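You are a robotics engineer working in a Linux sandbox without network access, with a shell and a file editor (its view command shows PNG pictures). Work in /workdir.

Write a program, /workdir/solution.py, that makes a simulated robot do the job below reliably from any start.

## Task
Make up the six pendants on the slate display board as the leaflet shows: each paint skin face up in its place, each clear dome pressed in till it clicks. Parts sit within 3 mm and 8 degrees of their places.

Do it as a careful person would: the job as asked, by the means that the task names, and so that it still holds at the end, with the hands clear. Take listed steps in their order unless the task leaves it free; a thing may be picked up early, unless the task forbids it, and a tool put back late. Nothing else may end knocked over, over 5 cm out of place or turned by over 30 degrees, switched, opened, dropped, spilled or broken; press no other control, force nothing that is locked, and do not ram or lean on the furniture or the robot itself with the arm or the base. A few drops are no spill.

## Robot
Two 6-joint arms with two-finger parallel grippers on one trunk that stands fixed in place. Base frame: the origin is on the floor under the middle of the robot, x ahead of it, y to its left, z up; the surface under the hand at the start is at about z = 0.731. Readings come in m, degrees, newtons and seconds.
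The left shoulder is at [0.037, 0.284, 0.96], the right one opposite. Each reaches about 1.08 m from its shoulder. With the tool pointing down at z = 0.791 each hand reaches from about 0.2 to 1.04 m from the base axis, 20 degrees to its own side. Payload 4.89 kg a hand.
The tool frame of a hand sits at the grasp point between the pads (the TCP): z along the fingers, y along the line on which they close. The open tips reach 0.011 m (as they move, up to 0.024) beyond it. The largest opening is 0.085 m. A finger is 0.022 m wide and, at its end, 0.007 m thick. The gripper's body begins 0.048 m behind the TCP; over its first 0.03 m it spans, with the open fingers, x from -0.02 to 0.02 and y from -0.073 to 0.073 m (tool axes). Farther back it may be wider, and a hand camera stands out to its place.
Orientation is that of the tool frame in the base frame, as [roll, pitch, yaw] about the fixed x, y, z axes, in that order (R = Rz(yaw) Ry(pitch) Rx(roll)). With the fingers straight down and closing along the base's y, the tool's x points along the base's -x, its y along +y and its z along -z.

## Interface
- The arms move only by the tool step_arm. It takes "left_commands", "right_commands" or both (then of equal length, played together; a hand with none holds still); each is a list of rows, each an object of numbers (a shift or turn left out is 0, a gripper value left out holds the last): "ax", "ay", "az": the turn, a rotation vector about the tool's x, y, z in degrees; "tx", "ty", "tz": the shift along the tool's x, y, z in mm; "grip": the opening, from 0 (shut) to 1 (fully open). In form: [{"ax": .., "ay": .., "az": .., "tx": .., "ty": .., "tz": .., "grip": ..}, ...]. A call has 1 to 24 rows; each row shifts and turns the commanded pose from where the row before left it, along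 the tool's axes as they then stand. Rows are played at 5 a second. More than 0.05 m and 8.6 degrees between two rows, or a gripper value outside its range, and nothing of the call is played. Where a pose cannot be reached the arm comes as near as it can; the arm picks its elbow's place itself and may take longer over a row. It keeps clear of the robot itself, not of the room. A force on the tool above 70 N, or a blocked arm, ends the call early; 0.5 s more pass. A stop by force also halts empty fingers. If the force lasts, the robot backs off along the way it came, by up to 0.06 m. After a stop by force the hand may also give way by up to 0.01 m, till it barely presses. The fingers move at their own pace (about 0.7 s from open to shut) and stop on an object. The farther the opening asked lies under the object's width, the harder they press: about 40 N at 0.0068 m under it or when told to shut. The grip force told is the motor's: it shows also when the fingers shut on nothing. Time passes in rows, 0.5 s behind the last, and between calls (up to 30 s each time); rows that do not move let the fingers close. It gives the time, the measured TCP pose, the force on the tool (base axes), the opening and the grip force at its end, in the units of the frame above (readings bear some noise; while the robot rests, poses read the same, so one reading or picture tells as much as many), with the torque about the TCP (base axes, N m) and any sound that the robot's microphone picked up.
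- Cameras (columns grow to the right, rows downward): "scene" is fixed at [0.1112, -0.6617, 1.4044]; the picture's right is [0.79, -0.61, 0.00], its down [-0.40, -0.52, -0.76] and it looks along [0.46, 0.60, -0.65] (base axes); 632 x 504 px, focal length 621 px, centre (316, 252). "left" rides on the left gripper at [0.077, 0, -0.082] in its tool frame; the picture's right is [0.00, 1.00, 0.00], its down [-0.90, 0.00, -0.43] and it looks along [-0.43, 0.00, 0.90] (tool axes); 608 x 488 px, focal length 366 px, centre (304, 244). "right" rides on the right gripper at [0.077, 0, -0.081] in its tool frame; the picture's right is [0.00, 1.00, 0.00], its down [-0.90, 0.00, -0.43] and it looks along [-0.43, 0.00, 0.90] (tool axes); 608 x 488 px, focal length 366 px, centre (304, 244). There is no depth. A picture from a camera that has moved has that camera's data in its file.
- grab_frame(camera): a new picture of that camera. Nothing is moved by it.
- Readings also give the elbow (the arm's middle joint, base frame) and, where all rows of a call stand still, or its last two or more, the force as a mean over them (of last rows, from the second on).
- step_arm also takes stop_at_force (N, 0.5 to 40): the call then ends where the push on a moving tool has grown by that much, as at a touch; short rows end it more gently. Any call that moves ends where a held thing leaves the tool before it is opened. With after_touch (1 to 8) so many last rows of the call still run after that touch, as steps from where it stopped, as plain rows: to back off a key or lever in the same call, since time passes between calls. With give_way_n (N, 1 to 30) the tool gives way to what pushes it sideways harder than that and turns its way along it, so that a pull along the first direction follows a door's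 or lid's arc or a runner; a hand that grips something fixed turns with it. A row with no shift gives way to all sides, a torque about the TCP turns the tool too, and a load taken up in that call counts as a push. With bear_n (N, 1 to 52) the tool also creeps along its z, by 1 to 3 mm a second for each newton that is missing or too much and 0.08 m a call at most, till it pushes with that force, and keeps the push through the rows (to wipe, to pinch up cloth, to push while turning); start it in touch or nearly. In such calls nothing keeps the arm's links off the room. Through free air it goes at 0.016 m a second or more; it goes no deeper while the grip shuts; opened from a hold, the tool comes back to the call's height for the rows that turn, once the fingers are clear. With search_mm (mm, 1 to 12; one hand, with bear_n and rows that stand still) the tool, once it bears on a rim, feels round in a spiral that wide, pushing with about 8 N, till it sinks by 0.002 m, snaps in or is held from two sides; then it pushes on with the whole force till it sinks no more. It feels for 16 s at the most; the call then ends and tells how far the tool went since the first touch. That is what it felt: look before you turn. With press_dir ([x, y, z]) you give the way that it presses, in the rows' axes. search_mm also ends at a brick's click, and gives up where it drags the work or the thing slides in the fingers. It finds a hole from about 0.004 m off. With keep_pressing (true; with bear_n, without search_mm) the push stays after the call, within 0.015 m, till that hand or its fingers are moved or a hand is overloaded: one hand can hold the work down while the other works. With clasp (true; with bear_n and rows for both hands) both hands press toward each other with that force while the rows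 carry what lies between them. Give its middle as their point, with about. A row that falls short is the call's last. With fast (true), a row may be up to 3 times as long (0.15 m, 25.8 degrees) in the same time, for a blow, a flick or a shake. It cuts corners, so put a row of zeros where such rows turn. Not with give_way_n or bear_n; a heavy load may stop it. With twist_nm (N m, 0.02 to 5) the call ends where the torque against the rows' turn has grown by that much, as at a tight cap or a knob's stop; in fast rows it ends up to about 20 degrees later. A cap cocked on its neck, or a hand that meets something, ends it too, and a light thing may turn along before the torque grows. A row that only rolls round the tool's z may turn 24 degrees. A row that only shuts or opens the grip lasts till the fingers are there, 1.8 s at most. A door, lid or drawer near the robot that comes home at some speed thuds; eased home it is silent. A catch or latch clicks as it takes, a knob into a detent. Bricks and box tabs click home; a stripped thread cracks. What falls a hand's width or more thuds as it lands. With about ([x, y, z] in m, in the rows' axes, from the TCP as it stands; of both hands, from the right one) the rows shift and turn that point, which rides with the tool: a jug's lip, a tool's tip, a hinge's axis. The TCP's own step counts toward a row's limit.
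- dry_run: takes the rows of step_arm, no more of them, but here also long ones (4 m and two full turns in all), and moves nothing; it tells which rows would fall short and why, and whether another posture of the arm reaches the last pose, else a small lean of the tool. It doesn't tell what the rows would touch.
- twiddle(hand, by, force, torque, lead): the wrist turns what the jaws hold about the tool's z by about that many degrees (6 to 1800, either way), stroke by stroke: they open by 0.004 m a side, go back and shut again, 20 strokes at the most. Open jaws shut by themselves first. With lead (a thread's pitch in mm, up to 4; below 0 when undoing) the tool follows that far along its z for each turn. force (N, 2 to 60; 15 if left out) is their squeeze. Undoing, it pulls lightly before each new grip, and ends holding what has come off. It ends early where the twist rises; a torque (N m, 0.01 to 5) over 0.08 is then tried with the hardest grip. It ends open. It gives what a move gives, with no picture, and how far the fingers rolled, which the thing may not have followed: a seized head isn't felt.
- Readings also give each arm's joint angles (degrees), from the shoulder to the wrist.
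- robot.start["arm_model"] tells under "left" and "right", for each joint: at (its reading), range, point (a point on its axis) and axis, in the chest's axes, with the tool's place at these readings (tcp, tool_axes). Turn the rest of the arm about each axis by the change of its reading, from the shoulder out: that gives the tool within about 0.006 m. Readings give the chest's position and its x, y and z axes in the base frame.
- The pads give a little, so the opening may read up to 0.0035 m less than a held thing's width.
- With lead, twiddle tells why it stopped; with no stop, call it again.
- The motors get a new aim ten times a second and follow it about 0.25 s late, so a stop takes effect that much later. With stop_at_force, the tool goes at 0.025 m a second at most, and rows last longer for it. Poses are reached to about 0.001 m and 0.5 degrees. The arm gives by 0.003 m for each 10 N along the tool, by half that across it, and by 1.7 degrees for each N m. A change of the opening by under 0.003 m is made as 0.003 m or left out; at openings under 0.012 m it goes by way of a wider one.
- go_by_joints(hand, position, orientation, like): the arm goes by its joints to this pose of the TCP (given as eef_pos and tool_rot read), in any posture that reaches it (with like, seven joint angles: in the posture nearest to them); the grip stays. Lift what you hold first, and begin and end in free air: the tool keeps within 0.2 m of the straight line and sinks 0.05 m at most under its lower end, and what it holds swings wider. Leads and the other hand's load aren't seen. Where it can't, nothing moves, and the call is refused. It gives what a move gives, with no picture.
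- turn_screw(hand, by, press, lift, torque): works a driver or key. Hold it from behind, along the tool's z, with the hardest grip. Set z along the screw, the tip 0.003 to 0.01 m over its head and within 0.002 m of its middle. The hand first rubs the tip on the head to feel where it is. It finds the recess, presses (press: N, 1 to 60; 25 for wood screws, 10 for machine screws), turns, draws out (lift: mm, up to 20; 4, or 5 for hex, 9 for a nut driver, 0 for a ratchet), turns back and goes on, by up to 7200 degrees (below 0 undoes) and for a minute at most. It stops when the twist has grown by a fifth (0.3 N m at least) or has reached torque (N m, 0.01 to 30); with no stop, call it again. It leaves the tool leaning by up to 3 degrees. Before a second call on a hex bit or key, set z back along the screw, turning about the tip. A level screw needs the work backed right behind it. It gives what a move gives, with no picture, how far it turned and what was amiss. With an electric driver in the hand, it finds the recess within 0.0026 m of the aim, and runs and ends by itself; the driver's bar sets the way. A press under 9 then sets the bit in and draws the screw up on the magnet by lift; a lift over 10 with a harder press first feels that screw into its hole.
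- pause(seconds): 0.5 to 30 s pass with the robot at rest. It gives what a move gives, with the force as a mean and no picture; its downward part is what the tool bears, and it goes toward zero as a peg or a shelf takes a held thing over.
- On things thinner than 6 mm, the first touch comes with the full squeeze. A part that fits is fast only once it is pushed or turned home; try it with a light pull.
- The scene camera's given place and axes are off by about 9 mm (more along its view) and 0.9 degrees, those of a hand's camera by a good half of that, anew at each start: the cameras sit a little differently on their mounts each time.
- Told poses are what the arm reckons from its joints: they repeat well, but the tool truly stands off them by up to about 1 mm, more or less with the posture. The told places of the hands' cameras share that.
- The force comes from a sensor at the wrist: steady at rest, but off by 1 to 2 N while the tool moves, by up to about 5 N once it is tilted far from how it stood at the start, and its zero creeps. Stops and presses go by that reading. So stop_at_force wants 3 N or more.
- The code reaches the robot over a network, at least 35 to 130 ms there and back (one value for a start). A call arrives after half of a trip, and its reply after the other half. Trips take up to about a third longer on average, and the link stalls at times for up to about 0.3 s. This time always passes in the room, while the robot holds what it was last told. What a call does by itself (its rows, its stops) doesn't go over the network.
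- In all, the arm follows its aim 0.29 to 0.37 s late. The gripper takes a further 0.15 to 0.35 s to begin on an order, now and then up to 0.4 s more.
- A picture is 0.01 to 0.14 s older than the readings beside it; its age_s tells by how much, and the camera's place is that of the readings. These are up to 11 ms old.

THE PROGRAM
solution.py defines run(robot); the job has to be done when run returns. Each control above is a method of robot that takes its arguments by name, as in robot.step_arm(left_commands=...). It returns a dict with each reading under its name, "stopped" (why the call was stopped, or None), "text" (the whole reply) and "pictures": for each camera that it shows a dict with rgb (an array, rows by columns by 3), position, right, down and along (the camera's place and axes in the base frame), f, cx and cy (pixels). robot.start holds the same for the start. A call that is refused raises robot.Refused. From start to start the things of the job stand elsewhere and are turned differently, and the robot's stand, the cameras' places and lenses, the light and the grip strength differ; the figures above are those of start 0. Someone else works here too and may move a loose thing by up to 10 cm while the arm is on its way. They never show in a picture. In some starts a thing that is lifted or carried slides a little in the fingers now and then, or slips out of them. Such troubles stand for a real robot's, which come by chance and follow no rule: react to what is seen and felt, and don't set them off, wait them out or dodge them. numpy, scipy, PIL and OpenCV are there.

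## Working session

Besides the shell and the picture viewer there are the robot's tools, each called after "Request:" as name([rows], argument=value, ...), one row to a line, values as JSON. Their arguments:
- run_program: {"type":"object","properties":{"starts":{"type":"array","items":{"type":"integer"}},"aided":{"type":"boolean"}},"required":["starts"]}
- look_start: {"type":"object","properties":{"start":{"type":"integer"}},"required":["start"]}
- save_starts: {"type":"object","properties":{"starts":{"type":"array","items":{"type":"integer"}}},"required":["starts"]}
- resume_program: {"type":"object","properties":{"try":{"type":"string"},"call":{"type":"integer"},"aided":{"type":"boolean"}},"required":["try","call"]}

Start 0 reads:
time: 0.0
left_eef_pos: [0.6634, 0.1812, 1.036]
left_tool_rot: [-180.0, 0.0, 180.0]
left_ft_force: [0.0, 0.0, 0.0]
left_torque: [0.0, 0.0, 0.0]
left_width: 0.0853
left_grasp_force: 0.0
left_joint angles: [9.7, 20.8, 0.0, 80.8, 101.6, 90.0, 9.7]
left_elbow: [0.2081, 0.3881, 1.3571]
right_eef_pos: [0.6113, -0.4291, 1.0259]
right_tool_rot: [-180.0, 0.1, 179.9]
right_ft_force: [0.0, 0.0, 0.0]
right_torque: [0.0, 0.0, 0.0]
right_width: 0.0853
right_grasp_force: 0.0
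right_joint angles: [-15.0, 8.0, 0.0, 98.8, 106.9, 90.0, -14.9]
right_elbow: [0.119, -0.4287, 1.381]
chest position: [-0.0001, -0.0001, 0.9599]
chest axes: [[1.0, 0.0, 0.0], [0.0, 1.0, 0.0], [0.0, 0.0, 1.0]]
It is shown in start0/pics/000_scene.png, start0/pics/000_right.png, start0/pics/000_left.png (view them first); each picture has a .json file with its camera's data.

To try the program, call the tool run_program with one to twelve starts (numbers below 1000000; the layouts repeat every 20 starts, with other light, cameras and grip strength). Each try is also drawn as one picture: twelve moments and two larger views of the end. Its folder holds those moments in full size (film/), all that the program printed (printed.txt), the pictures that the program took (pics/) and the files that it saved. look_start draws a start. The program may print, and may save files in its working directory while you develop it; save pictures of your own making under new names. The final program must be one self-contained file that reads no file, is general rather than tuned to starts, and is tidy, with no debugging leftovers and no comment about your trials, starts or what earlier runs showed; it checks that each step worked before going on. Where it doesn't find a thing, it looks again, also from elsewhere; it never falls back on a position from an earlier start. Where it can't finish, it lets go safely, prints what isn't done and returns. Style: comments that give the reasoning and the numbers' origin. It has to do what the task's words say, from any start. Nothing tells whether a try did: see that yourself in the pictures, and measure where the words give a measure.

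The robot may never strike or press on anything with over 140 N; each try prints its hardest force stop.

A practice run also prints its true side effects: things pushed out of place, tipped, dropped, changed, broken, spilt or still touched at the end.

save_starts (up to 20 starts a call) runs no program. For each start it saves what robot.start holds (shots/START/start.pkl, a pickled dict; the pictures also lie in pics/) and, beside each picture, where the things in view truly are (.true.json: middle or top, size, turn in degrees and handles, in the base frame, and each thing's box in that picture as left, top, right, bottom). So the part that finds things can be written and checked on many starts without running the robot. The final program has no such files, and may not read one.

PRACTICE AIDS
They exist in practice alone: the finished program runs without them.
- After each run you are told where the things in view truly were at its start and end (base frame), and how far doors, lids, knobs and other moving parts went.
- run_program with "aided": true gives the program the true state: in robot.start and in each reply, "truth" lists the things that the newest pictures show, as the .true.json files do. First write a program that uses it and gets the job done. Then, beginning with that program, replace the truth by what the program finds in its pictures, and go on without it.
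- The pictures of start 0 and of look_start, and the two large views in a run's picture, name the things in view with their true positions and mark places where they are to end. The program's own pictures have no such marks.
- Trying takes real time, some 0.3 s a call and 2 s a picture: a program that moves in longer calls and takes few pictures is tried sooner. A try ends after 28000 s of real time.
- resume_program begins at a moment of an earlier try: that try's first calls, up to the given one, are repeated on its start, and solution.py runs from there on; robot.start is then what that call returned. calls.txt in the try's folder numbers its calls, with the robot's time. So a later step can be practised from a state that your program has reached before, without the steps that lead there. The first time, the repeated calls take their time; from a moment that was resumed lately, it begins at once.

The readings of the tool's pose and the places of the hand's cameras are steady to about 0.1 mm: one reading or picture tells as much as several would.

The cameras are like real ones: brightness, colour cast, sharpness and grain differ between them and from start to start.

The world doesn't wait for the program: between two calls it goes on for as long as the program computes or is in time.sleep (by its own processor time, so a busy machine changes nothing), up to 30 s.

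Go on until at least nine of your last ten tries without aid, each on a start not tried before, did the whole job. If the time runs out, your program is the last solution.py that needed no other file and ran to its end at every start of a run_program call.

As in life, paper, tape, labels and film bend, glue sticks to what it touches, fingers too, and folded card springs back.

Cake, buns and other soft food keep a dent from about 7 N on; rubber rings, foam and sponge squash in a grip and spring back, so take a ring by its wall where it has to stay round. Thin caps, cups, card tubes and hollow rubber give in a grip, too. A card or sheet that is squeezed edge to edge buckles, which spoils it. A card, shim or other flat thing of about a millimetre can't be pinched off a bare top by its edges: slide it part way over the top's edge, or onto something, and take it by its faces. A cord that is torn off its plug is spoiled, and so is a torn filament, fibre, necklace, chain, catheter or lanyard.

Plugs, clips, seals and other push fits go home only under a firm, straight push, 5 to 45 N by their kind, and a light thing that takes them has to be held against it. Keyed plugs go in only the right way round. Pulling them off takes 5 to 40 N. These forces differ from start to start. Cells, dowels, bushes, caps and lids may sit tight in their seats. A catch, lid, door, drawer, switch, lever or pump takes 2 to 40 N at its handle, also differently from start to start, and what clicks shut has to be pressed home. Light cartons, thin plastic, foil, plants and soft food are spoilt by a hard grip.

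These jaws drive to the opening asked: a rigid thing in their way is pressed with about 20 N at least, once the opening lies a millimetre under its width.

```bash
cd /workdir; ls -laR . | head -50; cat start0/pics/*.json; nproc; python3 -V
```

```text
.:
total 16
drwxr-xr-x  4 agent agent 4096 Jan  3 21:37 .
drwxr-xr-x 22 root  root  4096 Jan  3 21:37 ..
drwxr-xr-x  2 agent agent 4096 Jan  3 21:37 pics
drwxr-xr-x  3 agent agent 4096 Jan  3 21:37 start0

./pics:
total 8
drwxr-xr-x 2 agent agent 4096 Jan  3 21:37 .
drwxr-xr-x 4 agent agent 4096 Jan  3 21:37 ..

./start0:
total 12
drwxr-xr-x 3 agent agent 4096 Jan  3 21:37 .
drwxr-xr-x 4 agent agent 4096 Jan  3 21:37 ..
drwxr-xr-x 2 agent agent 4096 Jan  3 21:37 pics

./start0/pics:
total 1140
drwxr-xr-x 2 agent agent   4096 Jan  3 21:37 .
drwxr-xr-x 3 agent agent   4096 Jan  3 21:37 ..
-rw-r--r-- 1 agent agent    195 Jan  1  1970 000_left.json
-rw-r--r-- 1 agent agent 344551 Jan  1  1970 000_left.png
-rw-r--r-- 1 agent agent    196 Jan  1  1970 000_right.json
-rw-r--r-- 1 agent agent 337646 Jan  1  1970 000_right.png
-rw-r--r-- 1 agent agent    198 Jan  1  1970 000_scene.json
-rw-r--r-- 1 agent agent 455651 Jan  1  1970 000_scene.png
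{"position": [0.5857, 0.179, 1.1188], "right": [-0.001, 1.0, -0.0013], "down": [0.9022, 0.0014, 0.4313], "along": [0.4313, -0.0007, -0.9022], "f": 366.3, "cx": 304.0, "cy": 244.0, "age_s": 0.018}{"position": [0.5356, -0.4296, 1.107], "right": [0.0001, 1.0, -0.0014], "down": [0.9015, 0.0005, 0.4328], "along": [0.4328, -0.0014, -0.9015], "f": 366.3, "cx": 304.0, "cy": 244.0, "age_s": 0.015}{"position": [0.1112, -0.6617, 1.4044], "right": [0.7921, -0.6104, 0.0], "down": [-0.3976, -0.5159, -0.7588], "along": [0.4632, 0.601, -0.6513], "f": 621.0, "cx": 316.0, "cy": 252.0, "age_s": 0.052}2
Python 3.13.15
```

View /workdir/start0/pics/000_scene.png

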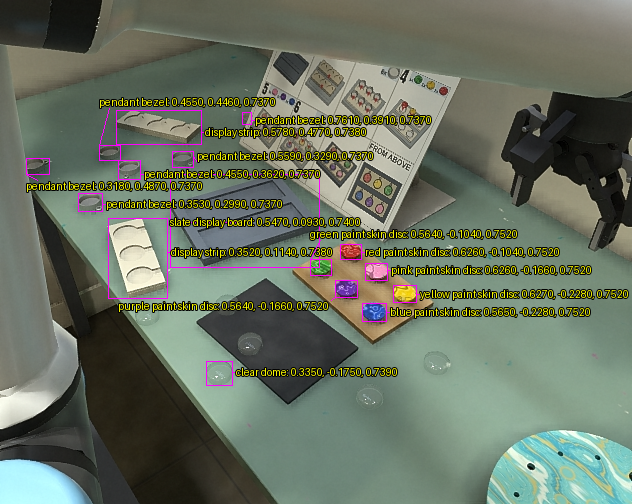

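View /workdir/start0/pics/000_right.png

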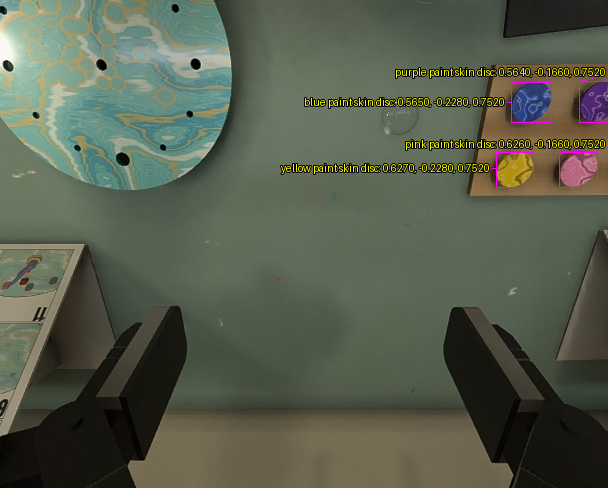

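View /workdir/start0/pics/000_left.png

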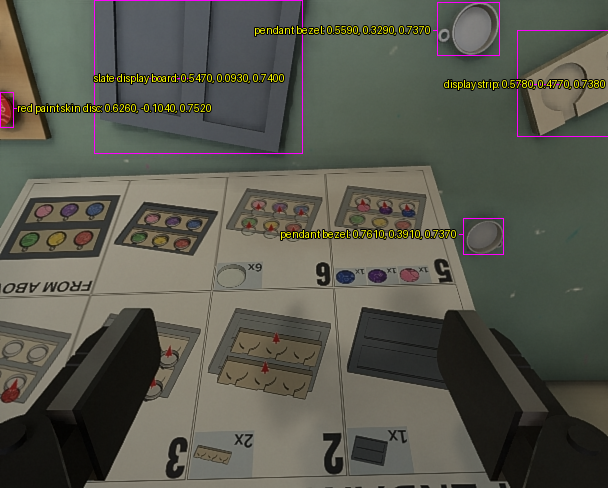

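Request:
save_starts(starts=[0,1,2,3,4,5,6,7,8,9,10,11,12,13,14,15,16,17,18,19])

```text
shots/0: start.pkl, pics/000_scene.true.json, pics/000_right.true.json, pics/000_left.true.json
shots/1: start.pkl, pics/000_scene.true.json, pics/000_right.true.json, pics/000_left.true.json
shots/2: start.pkl, pics/000_scene.true.json, pics/000_right.true.json, pics/000_left.true.json
shots/3: start.pkl, pics/000_scene.true.json, pics/000_right.true.json, pics/000_left.true.json
shots/4: start.pkl, pics/000_scene.true.json, pics/000_right.true.json, pics/000_left.true.json
shots/5: start.pkl, pics/000_scene.true.json, pics/000_right.true.json, pics/000_left.true.json
shots/6: start.pkl, pics/000_scene.true.json, pics/000_right.true.json, pics/000_left.true.json
shots/7: start.pkl, pics/000_scene.true.json, pics/000_right.true.json, pics/000_left.true.json
shots/8: start.pkl, pics/000_scene.true.json, pics/000_right.true.json, pics/000_left.true.json
shots/9: start.pkl, pics/000_scene.true.json, pics/000_right.true.json, pics/000_left.true.json
shots/10: start.pkl, pics/000_scene.true.json, pics/000_right.true.json, pics/000_left.true.json
shots/11: start.pkl, pics/000_scene.true.json, pics/000_right.true.json, pics/000_left.true.json
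shots/12: start.pkl, pics/000_scene.true.json, pics/000_right.true.json, pics/000_left.true.json
shots/13: start.pkl, pics/000_scene.true.json, pics/000_right.true.json, pics/000_left.true.json
shots/14: start.pkl, pics/000_scene.true.json, pics/000_right.true.json, pics/000_left.true.json
shots/15: start.pkl, pics/000_scene.true.json, pics/000_right.true.json, pics/000_left.true.json
shots/16: start.pkl, pics/000_scene.true.json, pics/000_right.true.json, pics/000_left.true.json
shots/17: start.pkl, pics/000_scene.true.json, pics/000_right.true.json, pics/000_left.true.json
shots/18: start.pkl, pics/000_scene.true.json, pics/000_right.true.json, pics/000_left.true.json
shots/19: start.pkl, pics/000_scene.true.json, pics/000_right.true.json, pics/000_left.true.json
```

Request:
look_start(start=1)

```text
time: 0.0
left_eef_pos: [0.5693, 0.3725, 1.0659]
left_tool_rot: [180.0, 0.0, 180.0]
left_ft_force: [0.0, 0.0, 0.0]
left_torque: [0.0, 0.0, 0.0]
left_width: 0.0853
left_grasp_force: 0.0
left_joint angles: [-9.9, 1.3, 0.0, 100.0, 101.2, 90.0, -9.9]
left_elbow: [0.0709, 0.4152, 1.3852]
right_eef_pos: [0.6642, -0.2514, 1.0567]
right_tool_rot: [180.0, 0.0, 180.0]
right_ft_force: [0.0, 0.0, 0.0]
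right_torque: [0.0, 0.0, 0.0]
right_width: 0.0853
right_grasp_force: 0.1
right_joint angles: [3.3, 17.3, 0.0, 82.5, 99.9, 90.0, 3.3]
right_elbow: [0.1861, -0.4058, 1.3662]
chest position: [0.0, -0.0, 0.9599]
chest axes: [[1.0, -0.0001, 0.0], [0.0001, 1.0, 0.0], [0.0, 0.0, 1.0]]
pictures: runs/002_start1/pics/000_scene.png, runs/002_start1/pics/000_right.png, runs/002_start1/pics/000_left.png
```

```bash
cd /workdir; cat shots/0/pics/000_scene.true.json; echo; cat shots/0/pics/000_left.true.json; echo; python3 -c "
import pickle
d=pickle.load(open('shots/0/start.pkl','rb'))
for k,v in d.items():
    if k!='pictures': print(k,':',v)
print({k:list(v) for k,v in d['pictures'].items()})
"; pip list 2>/dev/null; free -g; which gcc g++ cc
```

```text
{"time_s": 0.0, "things": [{"name": "slate display board", "centre": [0.547, 0.093, 0.74], "size": [0.21, 0.17, 0.018], "yaw": 170.0, "tilt": 0, "foot_top_z": [0.731, 0.749], "box": [170, 174, 319, 267]}, {"name": "display strip", "centre": [0.352, 0.114, 0.738], "size": [0.176, 0.058, 0.014], "yaw": -104.0, "tilt": 0, "foot_top_z": [0.731, 0.745], "box": [108, 218, 167, 298]}, {"name": "display strip", "centre": [0.578, 0.477, 0.738], "size": [0.176, 0.058, 0.014], "yaw": -60.0, "tilt": 0, "foot_top_z": [0.731, 0.745], "box": [116, 110, 201, 144]}, {"name": "pendant bezel", "centre": [0.455, 0.362, 0.737], "size": [0.04, 0.05, 0.012], "yaw": 140.0, "tilt": 0, "foot_top_z": [0.731, 0.743], "box": [118, 160, 140, 179]}, {"name": "red paint skin disc", "centre": [0.626, -0.104, 0.752], "size": [0.034, 0.034, 0.004], "yaw": -90.0, "tilt": 0, "foot_top_z": [0.75, 0.754], "box": [340, 244, 361, 259]}, {"name": "pendant bezel", "centre": [0.318, 0.487, 0.737], "size": [0.04, 0.05, 0.012], "yaw": -79.0, "tilt": 0, "foot_top_z": [0.731,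 0.743], "box": [26, 158, 49, 174]}, {"name": "yellow paint skin disc", "centre": [0.627, -0.228, 0.752], "size": [0.034, 0.034, 0.004], "yaw": -90.0, "tilt": 0, "foot_top_z": [0.75, 0.754], "box": [393, 285, 416, 302]}, {"name": "pendant bezel", "centre": [0.353, 0.299, 0.737], "size": [0.04, 0.05, 0.012], "yaw": -165.0, "tilt": 0, "foot_top_z": [0.731, 0.743], "box": [78, 193, 102, 211]}, {"name": "green paint skin disc", "centre": [0.564, -0.104, 0.752], "size": [0.034, 0.034, 0.004], "yaw": -90.0, "tilt": 0, "foot_top_z": [0.75, 0.754], "box": [310, 259, 331, 275]}, {"name": "pendant bezel", "centre": [0.559, 0.329, 0.737], "size": [0.04, 0.05, 0.012], "yaw": -169.0, "tilt": 0, "foot_top_z": [0.731, 0.743], "box": [172, 151, 193, 167]}, {"name": "blue paint skin disc", "centre": [0.565, -0.228, 0.752], "size": [0.034, 0.034, 0.004], "yaw": -90.0, "tilt": 0, "foot_top_z": [0.75, 0.754], "box": [362, 303, 386, 321]}, {"name": "pendant bezel", "centre": [0.761, 0.391, 0.737], "size": [0.04, 0.05, 0.012], "yaw": -27.0, "tilt": 0, "foot_top_z": [0.731, 0.743], "box": [242, 112, 251, 124]}, {"name": "purple paint skin disc", "centre": [0.564, -0.166, 0.752], "size": [0.034, 0.034, 0.004], "yaw": -90.0, "tilt": 0, "foot_top_z": [0.75, 0.754], "box": [335, 280, 357, 297]}, {"name": "pendant bezel", "centre": [0.455, 0.446, 0.737], "size": [0.04, 0.05, 0.012], "yaw": -44.0, "tilt": 0, "foot_top_z": [0.731, 0.743], "box": [99, 145, 120, 160]}, {"name": "pink paint skin disc", "centre": [0.626, -0.166, 0.752], "size": [0.034, 0.034, 0.004], "yaw": -90.0, "tilt": 0, "foot_top_z": [0.75, 0.754], "box": [365, 263, 387, 280]}, {"name": "clear dome", "centre": [0.335, -0.175, 0.739], "size": [0.035, 0.035, 0.015], "yaw": 94.0, "tilt": 0, "foot_top_z": [0.731, 0.746], "box": [206, 361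, 232, 385]}]}
{"time_s": 0.0, "things": [{"name": "slate display board", "centre": [0.547, 0.093, 0.74], "size": [0.21, 0.17, 0.018], "yaw": 170.0, "tilt": 0, "foot_top_z": [0.731, 0.749], "box": [94, 0, 302, 153]}, {"name": "display strip", "centre": [0.352, 0.114, 0.738], "size": [0.176, 0.058, 0.014], "yaw": -104.0, "tilt": 0, "foot_top_z": [0.731, 0.745]}, {"name": "display strip", "centre": [0.578, 0.477, 0.738], "size": [0.176, 0.058, 0.014], "yaw": -60.0, "tilt": 0, "foot_top_z": [0.731, 0.745], "box": [517, 30, 608, 136]}, {"name": "pendant bezel", "centre": [0.455, 0.362, 0.737], "size": [0.04, 0.05, 0.012], "yaw": 140.0, "tilt": 0, "foot_top_z": [0.731, 0.743]}, {"name": "red paint skin disc", "centre": [0.626, -0.104, 0.752], "size": [0.034, 0.034, 0.004], "yaw": -90.0, "tilt": 0, "foot_top_z": [0.75, 0.754], "box": [0, 92, 13, 127]}, {"name": "pendant bezel", "centre": [0.318, 0.487, 0.737], "size": [0.04, 0.05, 0.012], "yaw": -79.0, "tilt": 0, "foot_top_z": [0.731, 0.743]}, {"name": "yellow paint skin disc", "centre": [0.627, -0.228, 0.752], "size": [0.034, 0.034, 0.004], "yaw": -90.0, "tilt": 0, "foot_top_z": [0.75, 0.754]}, {"name": "pendant bezel", "centre": [0.353, 0.299, 0.737], "size": [0.04, 0.05, 0.012], "yaw": -165.0, "tilt": 0, "foot_top_z": [0.731, 0.743]}, {"name": "green paint skin disc", "centre": [0.564, -0.104, 0.752], "size": [0.034, 0.034, 0.004], "yaw": -90.0, "tilt": 0, "foot_top_z": [0.75, 0.754]}, {"name": "pendant bezel", "centre": [0.559, 0.329, 0.737], "size": [0.04, 0.05, 0.012], "yaw": -169.0, "tilt": 0, "foot_top_z": [0.731, 0.743], "box": [437, 2, 499, 55]}, {"name": "blue paint skin disc", "centre": [0.565, -0.228, 0.752], "size": [0.034, 0.034, 0.004], "yaw": -90.0, "tilt": 0, "foot_top_z": [0.75, 0.754]}, {"name": "pendant bezel",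 "centre": [0.761, 0.391, 0.737], "size": [0.04, 0.05, 0.012], "yaw": -27.0, "tilt": 0, "foot_top_z": [0.731, 0.743], "box": [463, 218, 503, 254]}, {"name": "purple paint skin disc", "centre": [0.564, -0.166, 0.752], "size": [0.034, 0.034, 0.004], "yaw": -90.0, "tilt": 0, "foot_top_z": [0.75, 0.754]}, {"name": "pendant bezel", "centre": [0.455, 0.446, 0.737], "size": [0.04, 0.05, 0.012], "yaw": -44.0, "tilt": 0, "foot_top_z": [0.731, 0.743]}, {"name": "pink paint skin disc", "centre": [0.626, -0.166, 0.752], "size": [0.034, 0.034, 0.004], "yaw": -90.0, "tilt": 0, "foot_top_z": [0.75, 0.754]}, {"name": "clear dome", "centre": [0.335, -0.175, 0.739], "size": [0.035, 0.035, 0.015], "yaw": 94.0, "tilt": 0, "foot_top_z": [0.731, 0.746]}]}
stopped : None
text : time: 0.0
left_eef_pos: [0.6634, 0.1812, 1.036]
left_tool_rot: [-180.0, 0.0, 180.0]
left_ft_force: [0.0, 0.0, 0.0]
left_torque: [0.0, 0.0, 0.0]
left_width: 0.0853
left_grasp_force: 0.0
left_joint angles: [9.7, 20.8, 0.0, 80.8, 101.6, 90.0, 9.7]
left_elbow: [0.2081, 0.3881, 1.3571]
right_eef_pos: [0.6113, -0.4291, 1.0259]
right_tool_rot: [-180.0, 0.1, 179.9]
right_ft_force: [0.0, 0.0, 0.0]
right_torque: [0.0, 0.0, 0.0]
right_width: 0.0853
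right_grasp_force: 0.0
right_joint angles: [-15.0, 8.0, 0.0, 98.8, 106.9, 90.0, -14.9]
right_elbow: [0.119, -0.4287, 1.381]
chest position: [-0.0001, -0.0001, 0.9599]
chest axes: [[1.0, 0.0, 0.0], [0.0, 1.0, 0.0], [0.0, 0.0, 1.0]]
time : 0.0
left_eef_pos : [0.6634, 0.1812, 1.036]
left_tool_rot : [-180.0, 0.0, 180.0]
left_ft_force : [0.0, 0.0, 0.0]
left_torque : [0.0, 0.0, 0.0]
left_width : 0.0853
left_grasp_force : 0.0
left_joint angles : [9.7, 20.8, 0.0, 80.8, 101.6, 90.0, 9.7]
left_elbow : [0.2081, 0.3881, 1.3571]
right_eef_pos : [0.6113, -0.4291, 1.0259]
right_tool_rot : [-180.0, 0.1, 179.9]
right_ft_force : [0.0, 0.0, 0.0]
right_torque : [0.0, 0.0, 0.0]
right_width : 0.0853
right_grasp_force : 0.0
right_joint angles : [-15.0, 8.0, 0.0, 98.8, 106.9, 90.0, -14.9]
right_elbow : [0.119, -0.4287, 1.381]
chest position : [-0.0001, -0.0001, 0.9599]
chest axes : [[1.0, 0.0, 0.0], [0.0, 1.0, 0.0], [0.0, 0.0, 1.0]]
arm_model : {'left': {'at': [9.67, 20.83, 0.0, 80.81, 101.63, 89.99, 9.66], 'range': [[-170.0, 170.0], [-95.0, 112.0], [0.0, 0.0], [2.0, 164.0], [-66.0, 273.0], [-170.0, 170.0], [-175.0, 175.0]], 'point': [[0.06, 0.42, 0.0], [0.0368, 0.284, 0.0], [0.0368, 0.284, 0.0], [0.2078, 0.3877, 0.3972], [0.5863, 0.3233, 0.3181], [0.565, 0.1981, 0.3181], [0.6635, 0.1813, 0.2181]], 'axis': [[0.0, 0.0, -1.0], [0.1679, 0.9858, 0.0], [0.0, 0.0, 0.0], [0.1679, 0.9858, 0.0], [-0.1679, -0.9858, 0.0], [0.9858, -0.1679, -0.0002], [0.0002, 0.0001, 1.0]], 'slides': [False, False, False, False, False, False, False], 'tcp': [0.6635, 0.1813, 0.0761], 'tool_axes': [[-1.0, 0.0001, 0.0002], [0.0001, 1.0, -0.0001], [-0.0002, -0.0001, -1.0]]}, 'right': {'at': [-15.02, 8.01, 0.0, 98.77, 106.86, 89.99, -14.95], 'range': [[-170.0, 170.0], [-95.0, 112.0], [0.0, 0.0], [2.0, 164.0], [-66.0, 273.0], [-170.0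, 170.0], [-175.0, 175.0]], 'point': [[0.06, -0.42, 0.0], [0.0958, -0.2867, 0.0], [0.0958, -0.2867, 0.0], [0.119, -0.4286, 0.4208], [0.4815, -0.5259, 0.3077], [0.5144, -0.4032, 0.3077], [0.6111, -0.4291, 0.2078]], 'axis': [[0.0, 0.0, 1.0], [0.2592, 0.9658, 0.0], [0.0, 0.0, 0.0], [0.2592, 0.9658, 0.0], [-0.2592, -0.9658, 0.0], [-0.9658, 0.2592, -0.0014], [0.0014, -0.0001, -1.0]], 'slides': [False, False, False, False, False, False, False], 'tcp': [0.6113, -0.4292, 0.0657], 'tool_axes': [[-1.0, 0.0013, -0.0014], [0.0013, 1.0, -0.0001], [0.0014, -0.0001, -1.0]]}}
{'scene': ['position', 'right', 'down', 'along', 'f', 'cx', 'cy', 'age_s', 'rgb'], 'right': ['position', 'right', 'down', 'along', 'f', 'cx', 'cy', 'age_s', 'rgb'], 'left': ['position', 'right', 'down', 'along', 'f', 'cx', 'cy', 'age_s', 'rgb']}
               total        used        free      shared  buff/cache   available
Mem:               3           0           3           0           0           3
Swap:              0           0           0which: no gcc in (/usr/local/sbin:/usr/local/bin:/usr/sbin:/usr/bin:/sbin:/bin)
which: no g++ in (/usr/local/sbin:/usr/local/bin:/usr/sbin:/usr/bin:/sbin:/bin)
which: no cc in (/usr/local/sbin:/usr/local/bin:/usr/sbin:/usr/bin:/sbin:/bin)
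```

View /workdir/runs/002_start1/pics/000_scene.png

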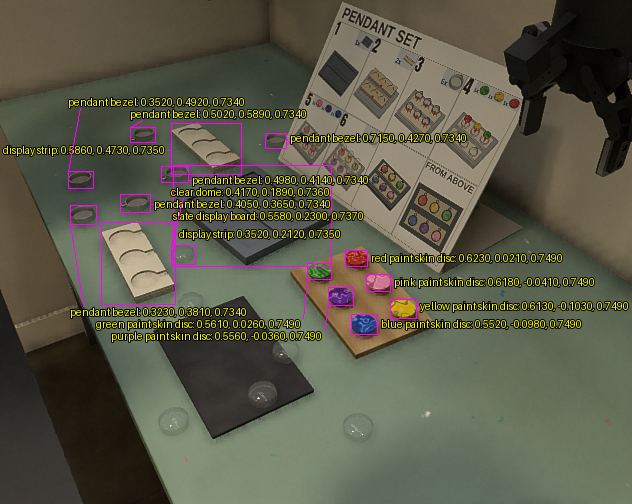

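```bash
cd /workdir; mkdir -p dev; cat > dev/sheet.py <<'E'
import pickle,numpy as np,cv2,json
for k in range(0,20,6):
    ims=[]
    for s in range(k,k+6):
        d=pickle.load(open(f'shots/{s%20}/start.pkl','rb'))
        im=d['pictures']['scene']['rgb'][...,::-1].copy()
        cv2.putText(im,str(s%20),(10,490),0,1,(0,255,255),2)
        ims.append(im)
    cv2.imwrite(f'pics/sheet{k}.png',np.vstack([np.hstack(ims[:3]),np.hstack(ims[3:])]))
for s in range(20):
    T={}
    for c in('scene','left','right'):
        for t in json.load(open(f'shots/{s}/pics/000_{c}.true.json'))['things']:
            T[(t['name'],tuple(t['centre']))]=t
    d=pickle.load(open(f'shots/{s}/start.pkl','rb'))
    print(s,d['left_eef_pos'],d['right_eef_pos'],d['chest position'],d['pictures']['scene']['position'],d['pictures']['left']['f'], min(t['foot_top_z'][0] for t in T.values()))
    for nm in ('board','strip','bezel','dome','skin'):
        print('   ',nm,' '.join(f"{t['name'][:2] if nm=='skin' else ''}({t['centre'][0]:.2f},{t['centre'][1]:.2f},{t['yaw']:.0f}{'' if not t['tilt'] else ' T%d'%t['tilt']})" for t in T.values() if nm in t['name']), {tuple(t['size']) for t in T.values() if nm in t['name']} if s<3 else '')
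E
python3 dev/sheet.py; python3 -c "
import cv2,scipy,numpy;print(cv2.__version__,scipy.__version__,numpy.__version__)"; ls /usr/local/lib/python3.13/site-packages
```

```text
0 [0.6634, 0.1812, 1.036] [0.6113, -0.4291, 1.0259] [-0.0001, -0.0001, 0.9599] [ 0.1112 -0.6617  1.4044] 366.3 0.731
    board (0.55,0.09,170) {(0.21, 0.17, 0.018)}
    strip (0.35,0.11,-104) (0.58,0.48,-60) {(0.176, 0.058, 0.014)}
    bezel (0.46,0.36,140) (0.32,0.49,-79) (0.35,0.30,-165) (0.56,0.33,-169) (0.76,0.39,-27) (0.46,0.45,-44) {(0.04, 0.05, 0.012)}
    dome (0.34,-0.17,94) {(0.035, 0.035, 0.015)}
    skin re(0.63,-0.10,-90) ye(0.63,-0.23,-90) gr(0.56,-0.10,-90) bl(0.56,-0.23,-90) pu(0.56,-0.17,-90) pi(0.63,-0.17,-90) {(0.034, 0.034, 0.004)}
1 [0.5693, 0.3725, 1.0659] [0.6642, -0.2514, 1.0567] [0.0, -0.0, 0.9599] [ 0.1716 -0.5838  1.3647] 366.3 0.728
    board (0.56,0.23,98) {(0.21, 0.17, 0.018)}
    strip (0.35,0.21,-93) (0.59,0.47,-87) {(0.176, 0.058, 0.014)}
    bezel (0.32,0.38,-43) (0.50,0.41,76) (0.41,0.36,58) (0.50,0.59,90) (0.35,0.49,-45) (0.71,0.43,14) {(0.04, 0.05, 0.012)}
    dome (0.42,0.19,-108) {(0.035, 0.035, 0.015)}
    skin re(0.62,0.02,-95) ye(0.61,-0.10,-95) gr(0.56,0.03,-95) bl(0.55,-0.10,-95) pu(0.56,-0.04,-95) pi(0.62,-0.04,-95) {(0.034, 0.034, 0.004)}
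2 [0.6035, 0.245, 1.0741] [0.6171, -0.3256, 1.0592] [0.0003, 0.0, 0.96] [-0.0271 -0.3931  1.9086] 366.3 0.738
    board (0.77,0.17,103) {(0.21, 0.17, 0.018)}
    strip (0.60,0.18,84) (0.80,0.56,-90) {(0.176, 0.058, 0.014)}
    bezel (0.52,0.33,-10) (0.65,0.57,-45) (0.85,0.38,123) (0.71,0.48,-155) (0.76,0.34,-170) (0.57,0.48,-44) {(0.04, 0.05, 0.012)}
    dome (0.64,-0.13,-35) {(0.035, 0.035, 0.015)}
    skin re(0.80,-0.06,-89) ye(0.81,-0.18,-89) gr(0.74,-0.06,-89) bl(0.74,-0.18,-89) pu(0.74,-0.12,-89) pi(0.81,-0.12,-89) {(0.034, 0.034, 0.004)}
3 [0.5627, 0.1988, 1.002] [0.5895, -0.273, 1.0486] [0.0002, 0.0001, 0.9598] [0.2322 0.8176 1.4421] 366.3 0.733
    board (0.67,0.14,-82) 
    strip (0.51,0.17,-100) (0.82,0.41,-77) 
    bezel (0.53,0.30,-87) (0.66,0.51,160) (0.66,0.45,-101) (0.47,0.39,39) (0.68,0.31,-140) (0.53,0.56,175) 
    dome (0.45,-0.09,63) 
    skin re(0.70,-0.06,-105) ye(0.67,-0.18,-105) gr(0.64,-0.04,-105) bl(0.61,-0.16,-105) pu(0.63,-0.10,-105) pi(0.69,-0.12,-105) 
4 [0.6468, 0.4777, 1.0687] [0.5522, -0.0947, 1.0806] [-0.0, -0.0, 0.9597] [ 0.1719 -0.2222  1.7254] 366.3 0.734
    board (0.56,0.26,13) 
    strip (0.38,0.44,-78) (0.56,0.55,-69) 
    bezel (0.48,0.47,-43) (0.51,0.39,87) (0.32,0.61,158) (0.44,0.57,-134) (0.33,0.75,-50) (0.28,0.45,-93) 
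    dome (0.67,-0.11,-62) 
    skin re(0.63,0.12,-81) ye(0.65,-0.01,-81) gr(0.57,0.11,-81) bl(0.59,-0.02,-81) pu(0.58,0.04,-81) pi(0.64,0.05,-81) 
5 [0.5588, -0.0403, 1.0701] [0.4254, -0.4522, 1.0786] [-0.0001, 0.0001, 0.9602] [-0.2376 -1.0958  1.1325] 366.3 0.739
    board (0.57,-0.03,-123) 
    strip (0.39,0.01,-99) (0.68,0.21,92) 
    bezel (0.63,0.36,1) (0.31,-0.06,-7) (0.51,0.31,82) 
    dome (0.36,-0.25,83) (0.31,-0.16,83) (0.30,-0.41,-17) (0.29,-0.25,162) 
    skin re(0.59,-0.22,-99) ye(0.57,-0.34,-99) gr(0.53,-0.21,-99) bl(0.51,-0.34,-99) pu(0.52,-0.27,-99) pi(0.58,-0.28,-99) 
6 [0.6772, 0.2544, 1.0048] [0.5236, -0.3111, 1.0537] [0.0001, 0.0, 0.96] [0.2181 0.0266 1.8317] 366.3 0.726
    board (0.50,0.22,-104) 
    strip (0.30,0.19,-103) (0.58,0.55,27) 
    bezel (0.37,0.46,51) (0.33,0.38,176) (0.23,0.38,-2) (0.33,0.60,57) (0.53,0.41,84) 
    dome (0.42,0.01,56 T20) (0.40,-0.24,-137) 
    skin re(0.56,-0.01,-87) ye(0.57,-0.14,-87) gr(0.50,-0.02,-87) bl(0.51,-0.14,-87) pu(0.51,-0.08,-87) pi(0.57,-0.07,-87) 
7 [0.5497, 0.3168, 0.985] [0.5877, -0.2687, 1.0494] [0.0001, -0.0, 0.9602] [ 0.3538 -0.644   1.2625] 366.3 0.734
    board (0.65,0.17,-81) 
    strip (0.46,0.18,91) (0.52,0.56,-83) 
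    bezel (0.71,0.36,-35) (0.76,0.51,174) (0.61,0.37,-139) (0.39,0.34,36) (0.46,0.42,135) (0.53,0.35,-91) 
    dome (0.53,-0.22,-119) 
    skin re(0.75,-0.01,-92) ye(0.74,-0.13,-92) gr(0.69,-0.00,-92) bl(0.68,-0.13,-92) pu(0.68,-0.07,-92) pi(0.75,-0.07,-92) 
8 [0.6125, 0.2766, 1.0615] [0.6169, -0.3076, 1.0374] [-0.0, 0.0001, 0.96] [0.3019 0.0427 1.8243] 366.3 0.744
    board (0.67,0.15,-89) 
    strip (0.52,0.21,-86) (0.73,0.39,82) 
    bezel (0.52,0.37,140) (0.52,0.59,-71) (0.54,0.50,33) (0.43,0.35,153) (0.63,0.34,-30) (0.42,0.51,-66) 
    dome (0.58,-0.08,-89) 
    skin re(0.75,-0.05,-86) ye(0.76,-0.17,-86) gr(0.69,-0.06,-86) bl(0.70,-0.18,-86) pu(0.69,-0.12,-86) pi(0.76,-0.11,-86) 
9 [0.6055, 0.2184, 0.9877] [0.5892, -0.2905, 1.0777] [0.0001, 0.0, 0.9599] [ 0.11   -0.5787  1.4099] 366.3 0.743
    board (0.62,0.13,-88) 
    strip (0.37,0.15,99) (0.62,0.42,-23) 
    bezel (0.39,0.49,108) (0.40,0.42,78) (0.43,0.34,57) (0.50,0.56,-176) (0.43,0.57,97) (0.52,0.29,9) 
    dome (0.49,0.04,110) 
    skin re(0.72,-0.03,-80) ye(0.74,-0.15,-80) gr(0.66,-0.04,-80) bl(0.68,-0.16,-80) pu(0.67,-0.10,-80) pi(0.73,-0.09,-80) 
10 [0.6684, 0.2737, 1.046] [0.6268, -0.3096, 0.9754] [-0.0, 0.0, 0.9601] [ 0.2459 -0.022   1.8217] 366.3 0.726
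    board (0.53,0.12,5) 
    strip (0.35,0.10,77) (0.57,0.56,-121) 
    bezel (0.29,0.34,128) (0.45,0.44,95) (0.35,0.48,126) (0.44,0.25,-80) (0.39,0.57,-61) (0.52,0.27,64) 
    dome (0.39,-0.27,127) 
    skin re(0.58,-0.03,-88) ye(0.58,-0.16,-88) gr(0.52,-0.04,-88) bl(0.52,-0.16,-88) pu(0.52,-0.10,-88) pi(0.58,-0.10,-88) 
11 [0.6685, 0.2474, 1.0611] [0.6391, -0.2101, 1.0136] [0.0, -0.0001, 0.96] [0.2185 0.0303 1.8205] 366.3 0.733
    board (0.51,0.23,12) 
    strip (0.32,0.12,-102) (0.76,0.46,-4) 
    bezel (0.30,0.43,-33) (0.55,0.42,34) (0.34,0.30,61) (0.43,0.47,38) (0.43,0.38,163) (0.35,0.53,-146) 
    dome (0.26,-0.07,-135) 
    skin re(0.60,-0.05,-87) ye(0.61,-0.17,-87) gr(0.54,-0.05,-87) bl(0.55,-0.18,-87) pu(0.55,-0.12,-87) pi(0.61,-0.11,-87) 
12 [0.6637, 0.1575, 0.9863] [0.5241, -0.3322, 1.0081] [-0.0, 0.0002, 0.9601] [ 0.3763 -0.3865  1.6643] 366.3 0.729
    board (0.64,0.12,-89) 
    strip (0.46,0.04,-43) (0.57,0.48,-175) 
    bezel (0.32,0.42,-22) (0.38,0.57,92) (0.38,0.33,1) (0.41,0.51,-32) (0.63,0.38,-19) (0.45,0.26,42) 
    dome (0.68,-0.27,-142) 
    skin re(0.73,-0.04,-74) ye(0.77,-0.15,-74) gr(0.67,-0.05,-74) bl(0.71,-0.17,-74) pu(0.69,-0.11,-74) pi(0.75,-0.10,-74) 
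13 [0.65, 0.2862, 0.9842] [0.5796, -0.2348, 1.0817] [0.0, -0.0, 0.9599] [ 0.0433 -0.267   1.6228] 366.3 0.737
    board (0.59,0.21,78) 
    strip (0.45,0.22,-100) (0.77,0.56,77) 
    bezel (0.52,0.66,-146) (0.58,0.36,-20) (0.45,0.40,-167) (0.67,0.61,133) (0.76,0.35,-142) (0.49,0.51,-103) 
    dome (0.32,0.06,-128) 
    skin re(0.67,-0.05,-100) ye(0.64,-0.18,-100) gr(0.60,-0.04,-100) bl(0.58,-0.17,-100) pu(0.59,-0.10,-100) pi(0.65,-0.12,-100) 
14 [0.5731, 0.3055, 1.0616] [0.6219, -0.1864, 1.0093] [-0.0, -0.0001, 0.9599] [ 0.1753 -0.1207  1.6555] 366.3 0.744
    board (0.75,0.19,-108) 
    strip (0.58,0.26,-96) (1.02,0.45,158) 
    bezel (0.86,0.59,-126) (0.75,0.39,-113) (0.91,0.37,-151) (0.66,0.40,-160) (0.75,0.52,99) 
    dome (0.56,0.02,61) (0.49,0.02,167 T12) 
    skin re(0.81,-0.01,-110) ye(0.77,-0.12,-110) gr(0.75,0.01,-110) bl(0.71,-0.10,-110) pu(0.73,-0.04,-110) pi(0.79,-0.07,-110) 
15 [0.6264, 0.2054, 1.0351] [0.65, -0.2292, 0.9724] [0.0003, 0.0, 0.9601] [0.1207 0.7244 1.3814] 366.3 0.728
    board (0.79,0.17,-95) 
    strip (0.63,0.14,-81) (0.91,0.41,-104) 
    bezel (0.60,0.28,-110) (0.72,0.47,93) (0.70,0.56,51) (0.79,0.54,-174) (0.69,0.37,-148) (0.79,0.35,20) 
    dome (0.55,-0.25,-105) 
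    skin re(0.86,-0.05,-65) ye(0.91,-0.16,-65) gr(0.80,-0.07,-65) bl(0.85,-0.19,-65) pu(0.83,-0.13,-65) pi(0.88,-0.10,-65) 
16 [0.585, 0.1996, 0.9841] [0.6685, -0.2731, 1.0357] [0.0001, -0.0, 0.9599] [ 0.1787 -0.1213  1.6744] 366.3 0.737
    board (0.75,0.18,-107) 
    strip (0.60,0.36,53) (0.98,0.48,7) 
    bezel (0.64,0.57,-10) (0.77,0.47,26) (0.79,0.55,-29) (0.66,0.66,-53) (0.63,0.50,175) (0.84,0.33,152) 
    dome (0.61,0.22,-26) 
    skin re(0.81,-0.04,-106) ye(0.77,-0.15,-106) gr(0.75,-0.02,-106) bl(0.71,-0.14,-106) pu(0.73,-0.08,-106) pi(0.79,-0.10,-106) 
17 [0.5203, 0.2887, 1.0582] [0.5428, -0.1408, 1.0009] [-0.0001, -0.0001, 0.96] [-0.0978  0.7727  1.4468] 366.3 0.736
    board (0.53,0.23,-87) 
    strip (0.36,0.24,-87) (0.72,0.54,-150) 
    bezel (0.52,0.61,-131) (0.34,0.59,-51) (0.32,0.40,75) (0.50,0.45,-61) (0.41,0.40,-90) (0.60,0.41,-91) 
    dome (0.38,-0.03,97) 
    skin re(0.62,-0.01,-87) ye(0.63,-0.14,-87) gr(0.56,-0.02,-87) bl(0.56,-0.14,-87) pu(0.56,-0.08,-87) pi(0.62,-0.07,-87) 
18 [0.5537, 0.2394, 1.0652] [0.5815, -0.2254, 1.0323] [-0.0, -0.0001, 0.96] [ 0.7546 -0.5943  1.5553] 366.3 0.732
    board (0.73,0.24,134) 
    strip (0.56,0.19,-60) (0.60,0.64,42) 
    bezel (0.50,0.47,130) (0.45,0.32,16) (0.68,0.43,72) (0.40,0.47,-77) (0.54,0.39,133) 
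    dome (0.69,-0.16,66) (0.74,-0.25,39) 
    skin re(0.86,0.12,-49) ye(0.95,0.02,-49) gr(0.82,0.07,-49) bl(0.90,-0.02,-49) pu(0.86,0.03,-49) pi(0.91,0.07,-49) 
19 [0.5556, 0.0745, 1.0705] [0.5576, -0.3549, 1.0196] [-0.0001, -0.0001, 0.9599] [ 0.1215 -0.1366  1.8524] 366.3 0.738
    board (0.52,0.03,-88) 
    strip (0.33,0.03,-100) (0.58,0.39,76) 
    bezel (0.45,0.44,97) (0.34,0.27,-27) (0.45,0.20,72) (0.23,0.14,123) (0.38,0.36,-137) (0.53,0.23,-150) 
    dome (0.62,-0.29,-60) 
    skin re(0.54,-0.15,-89) ye(0.54,-0.27,-89) gr(0.48,-0.15,-89) bl(0.48,-0.27,-89) pu(0.48,-0.21,-89) pi(0.54,-0.21,-89) 
```

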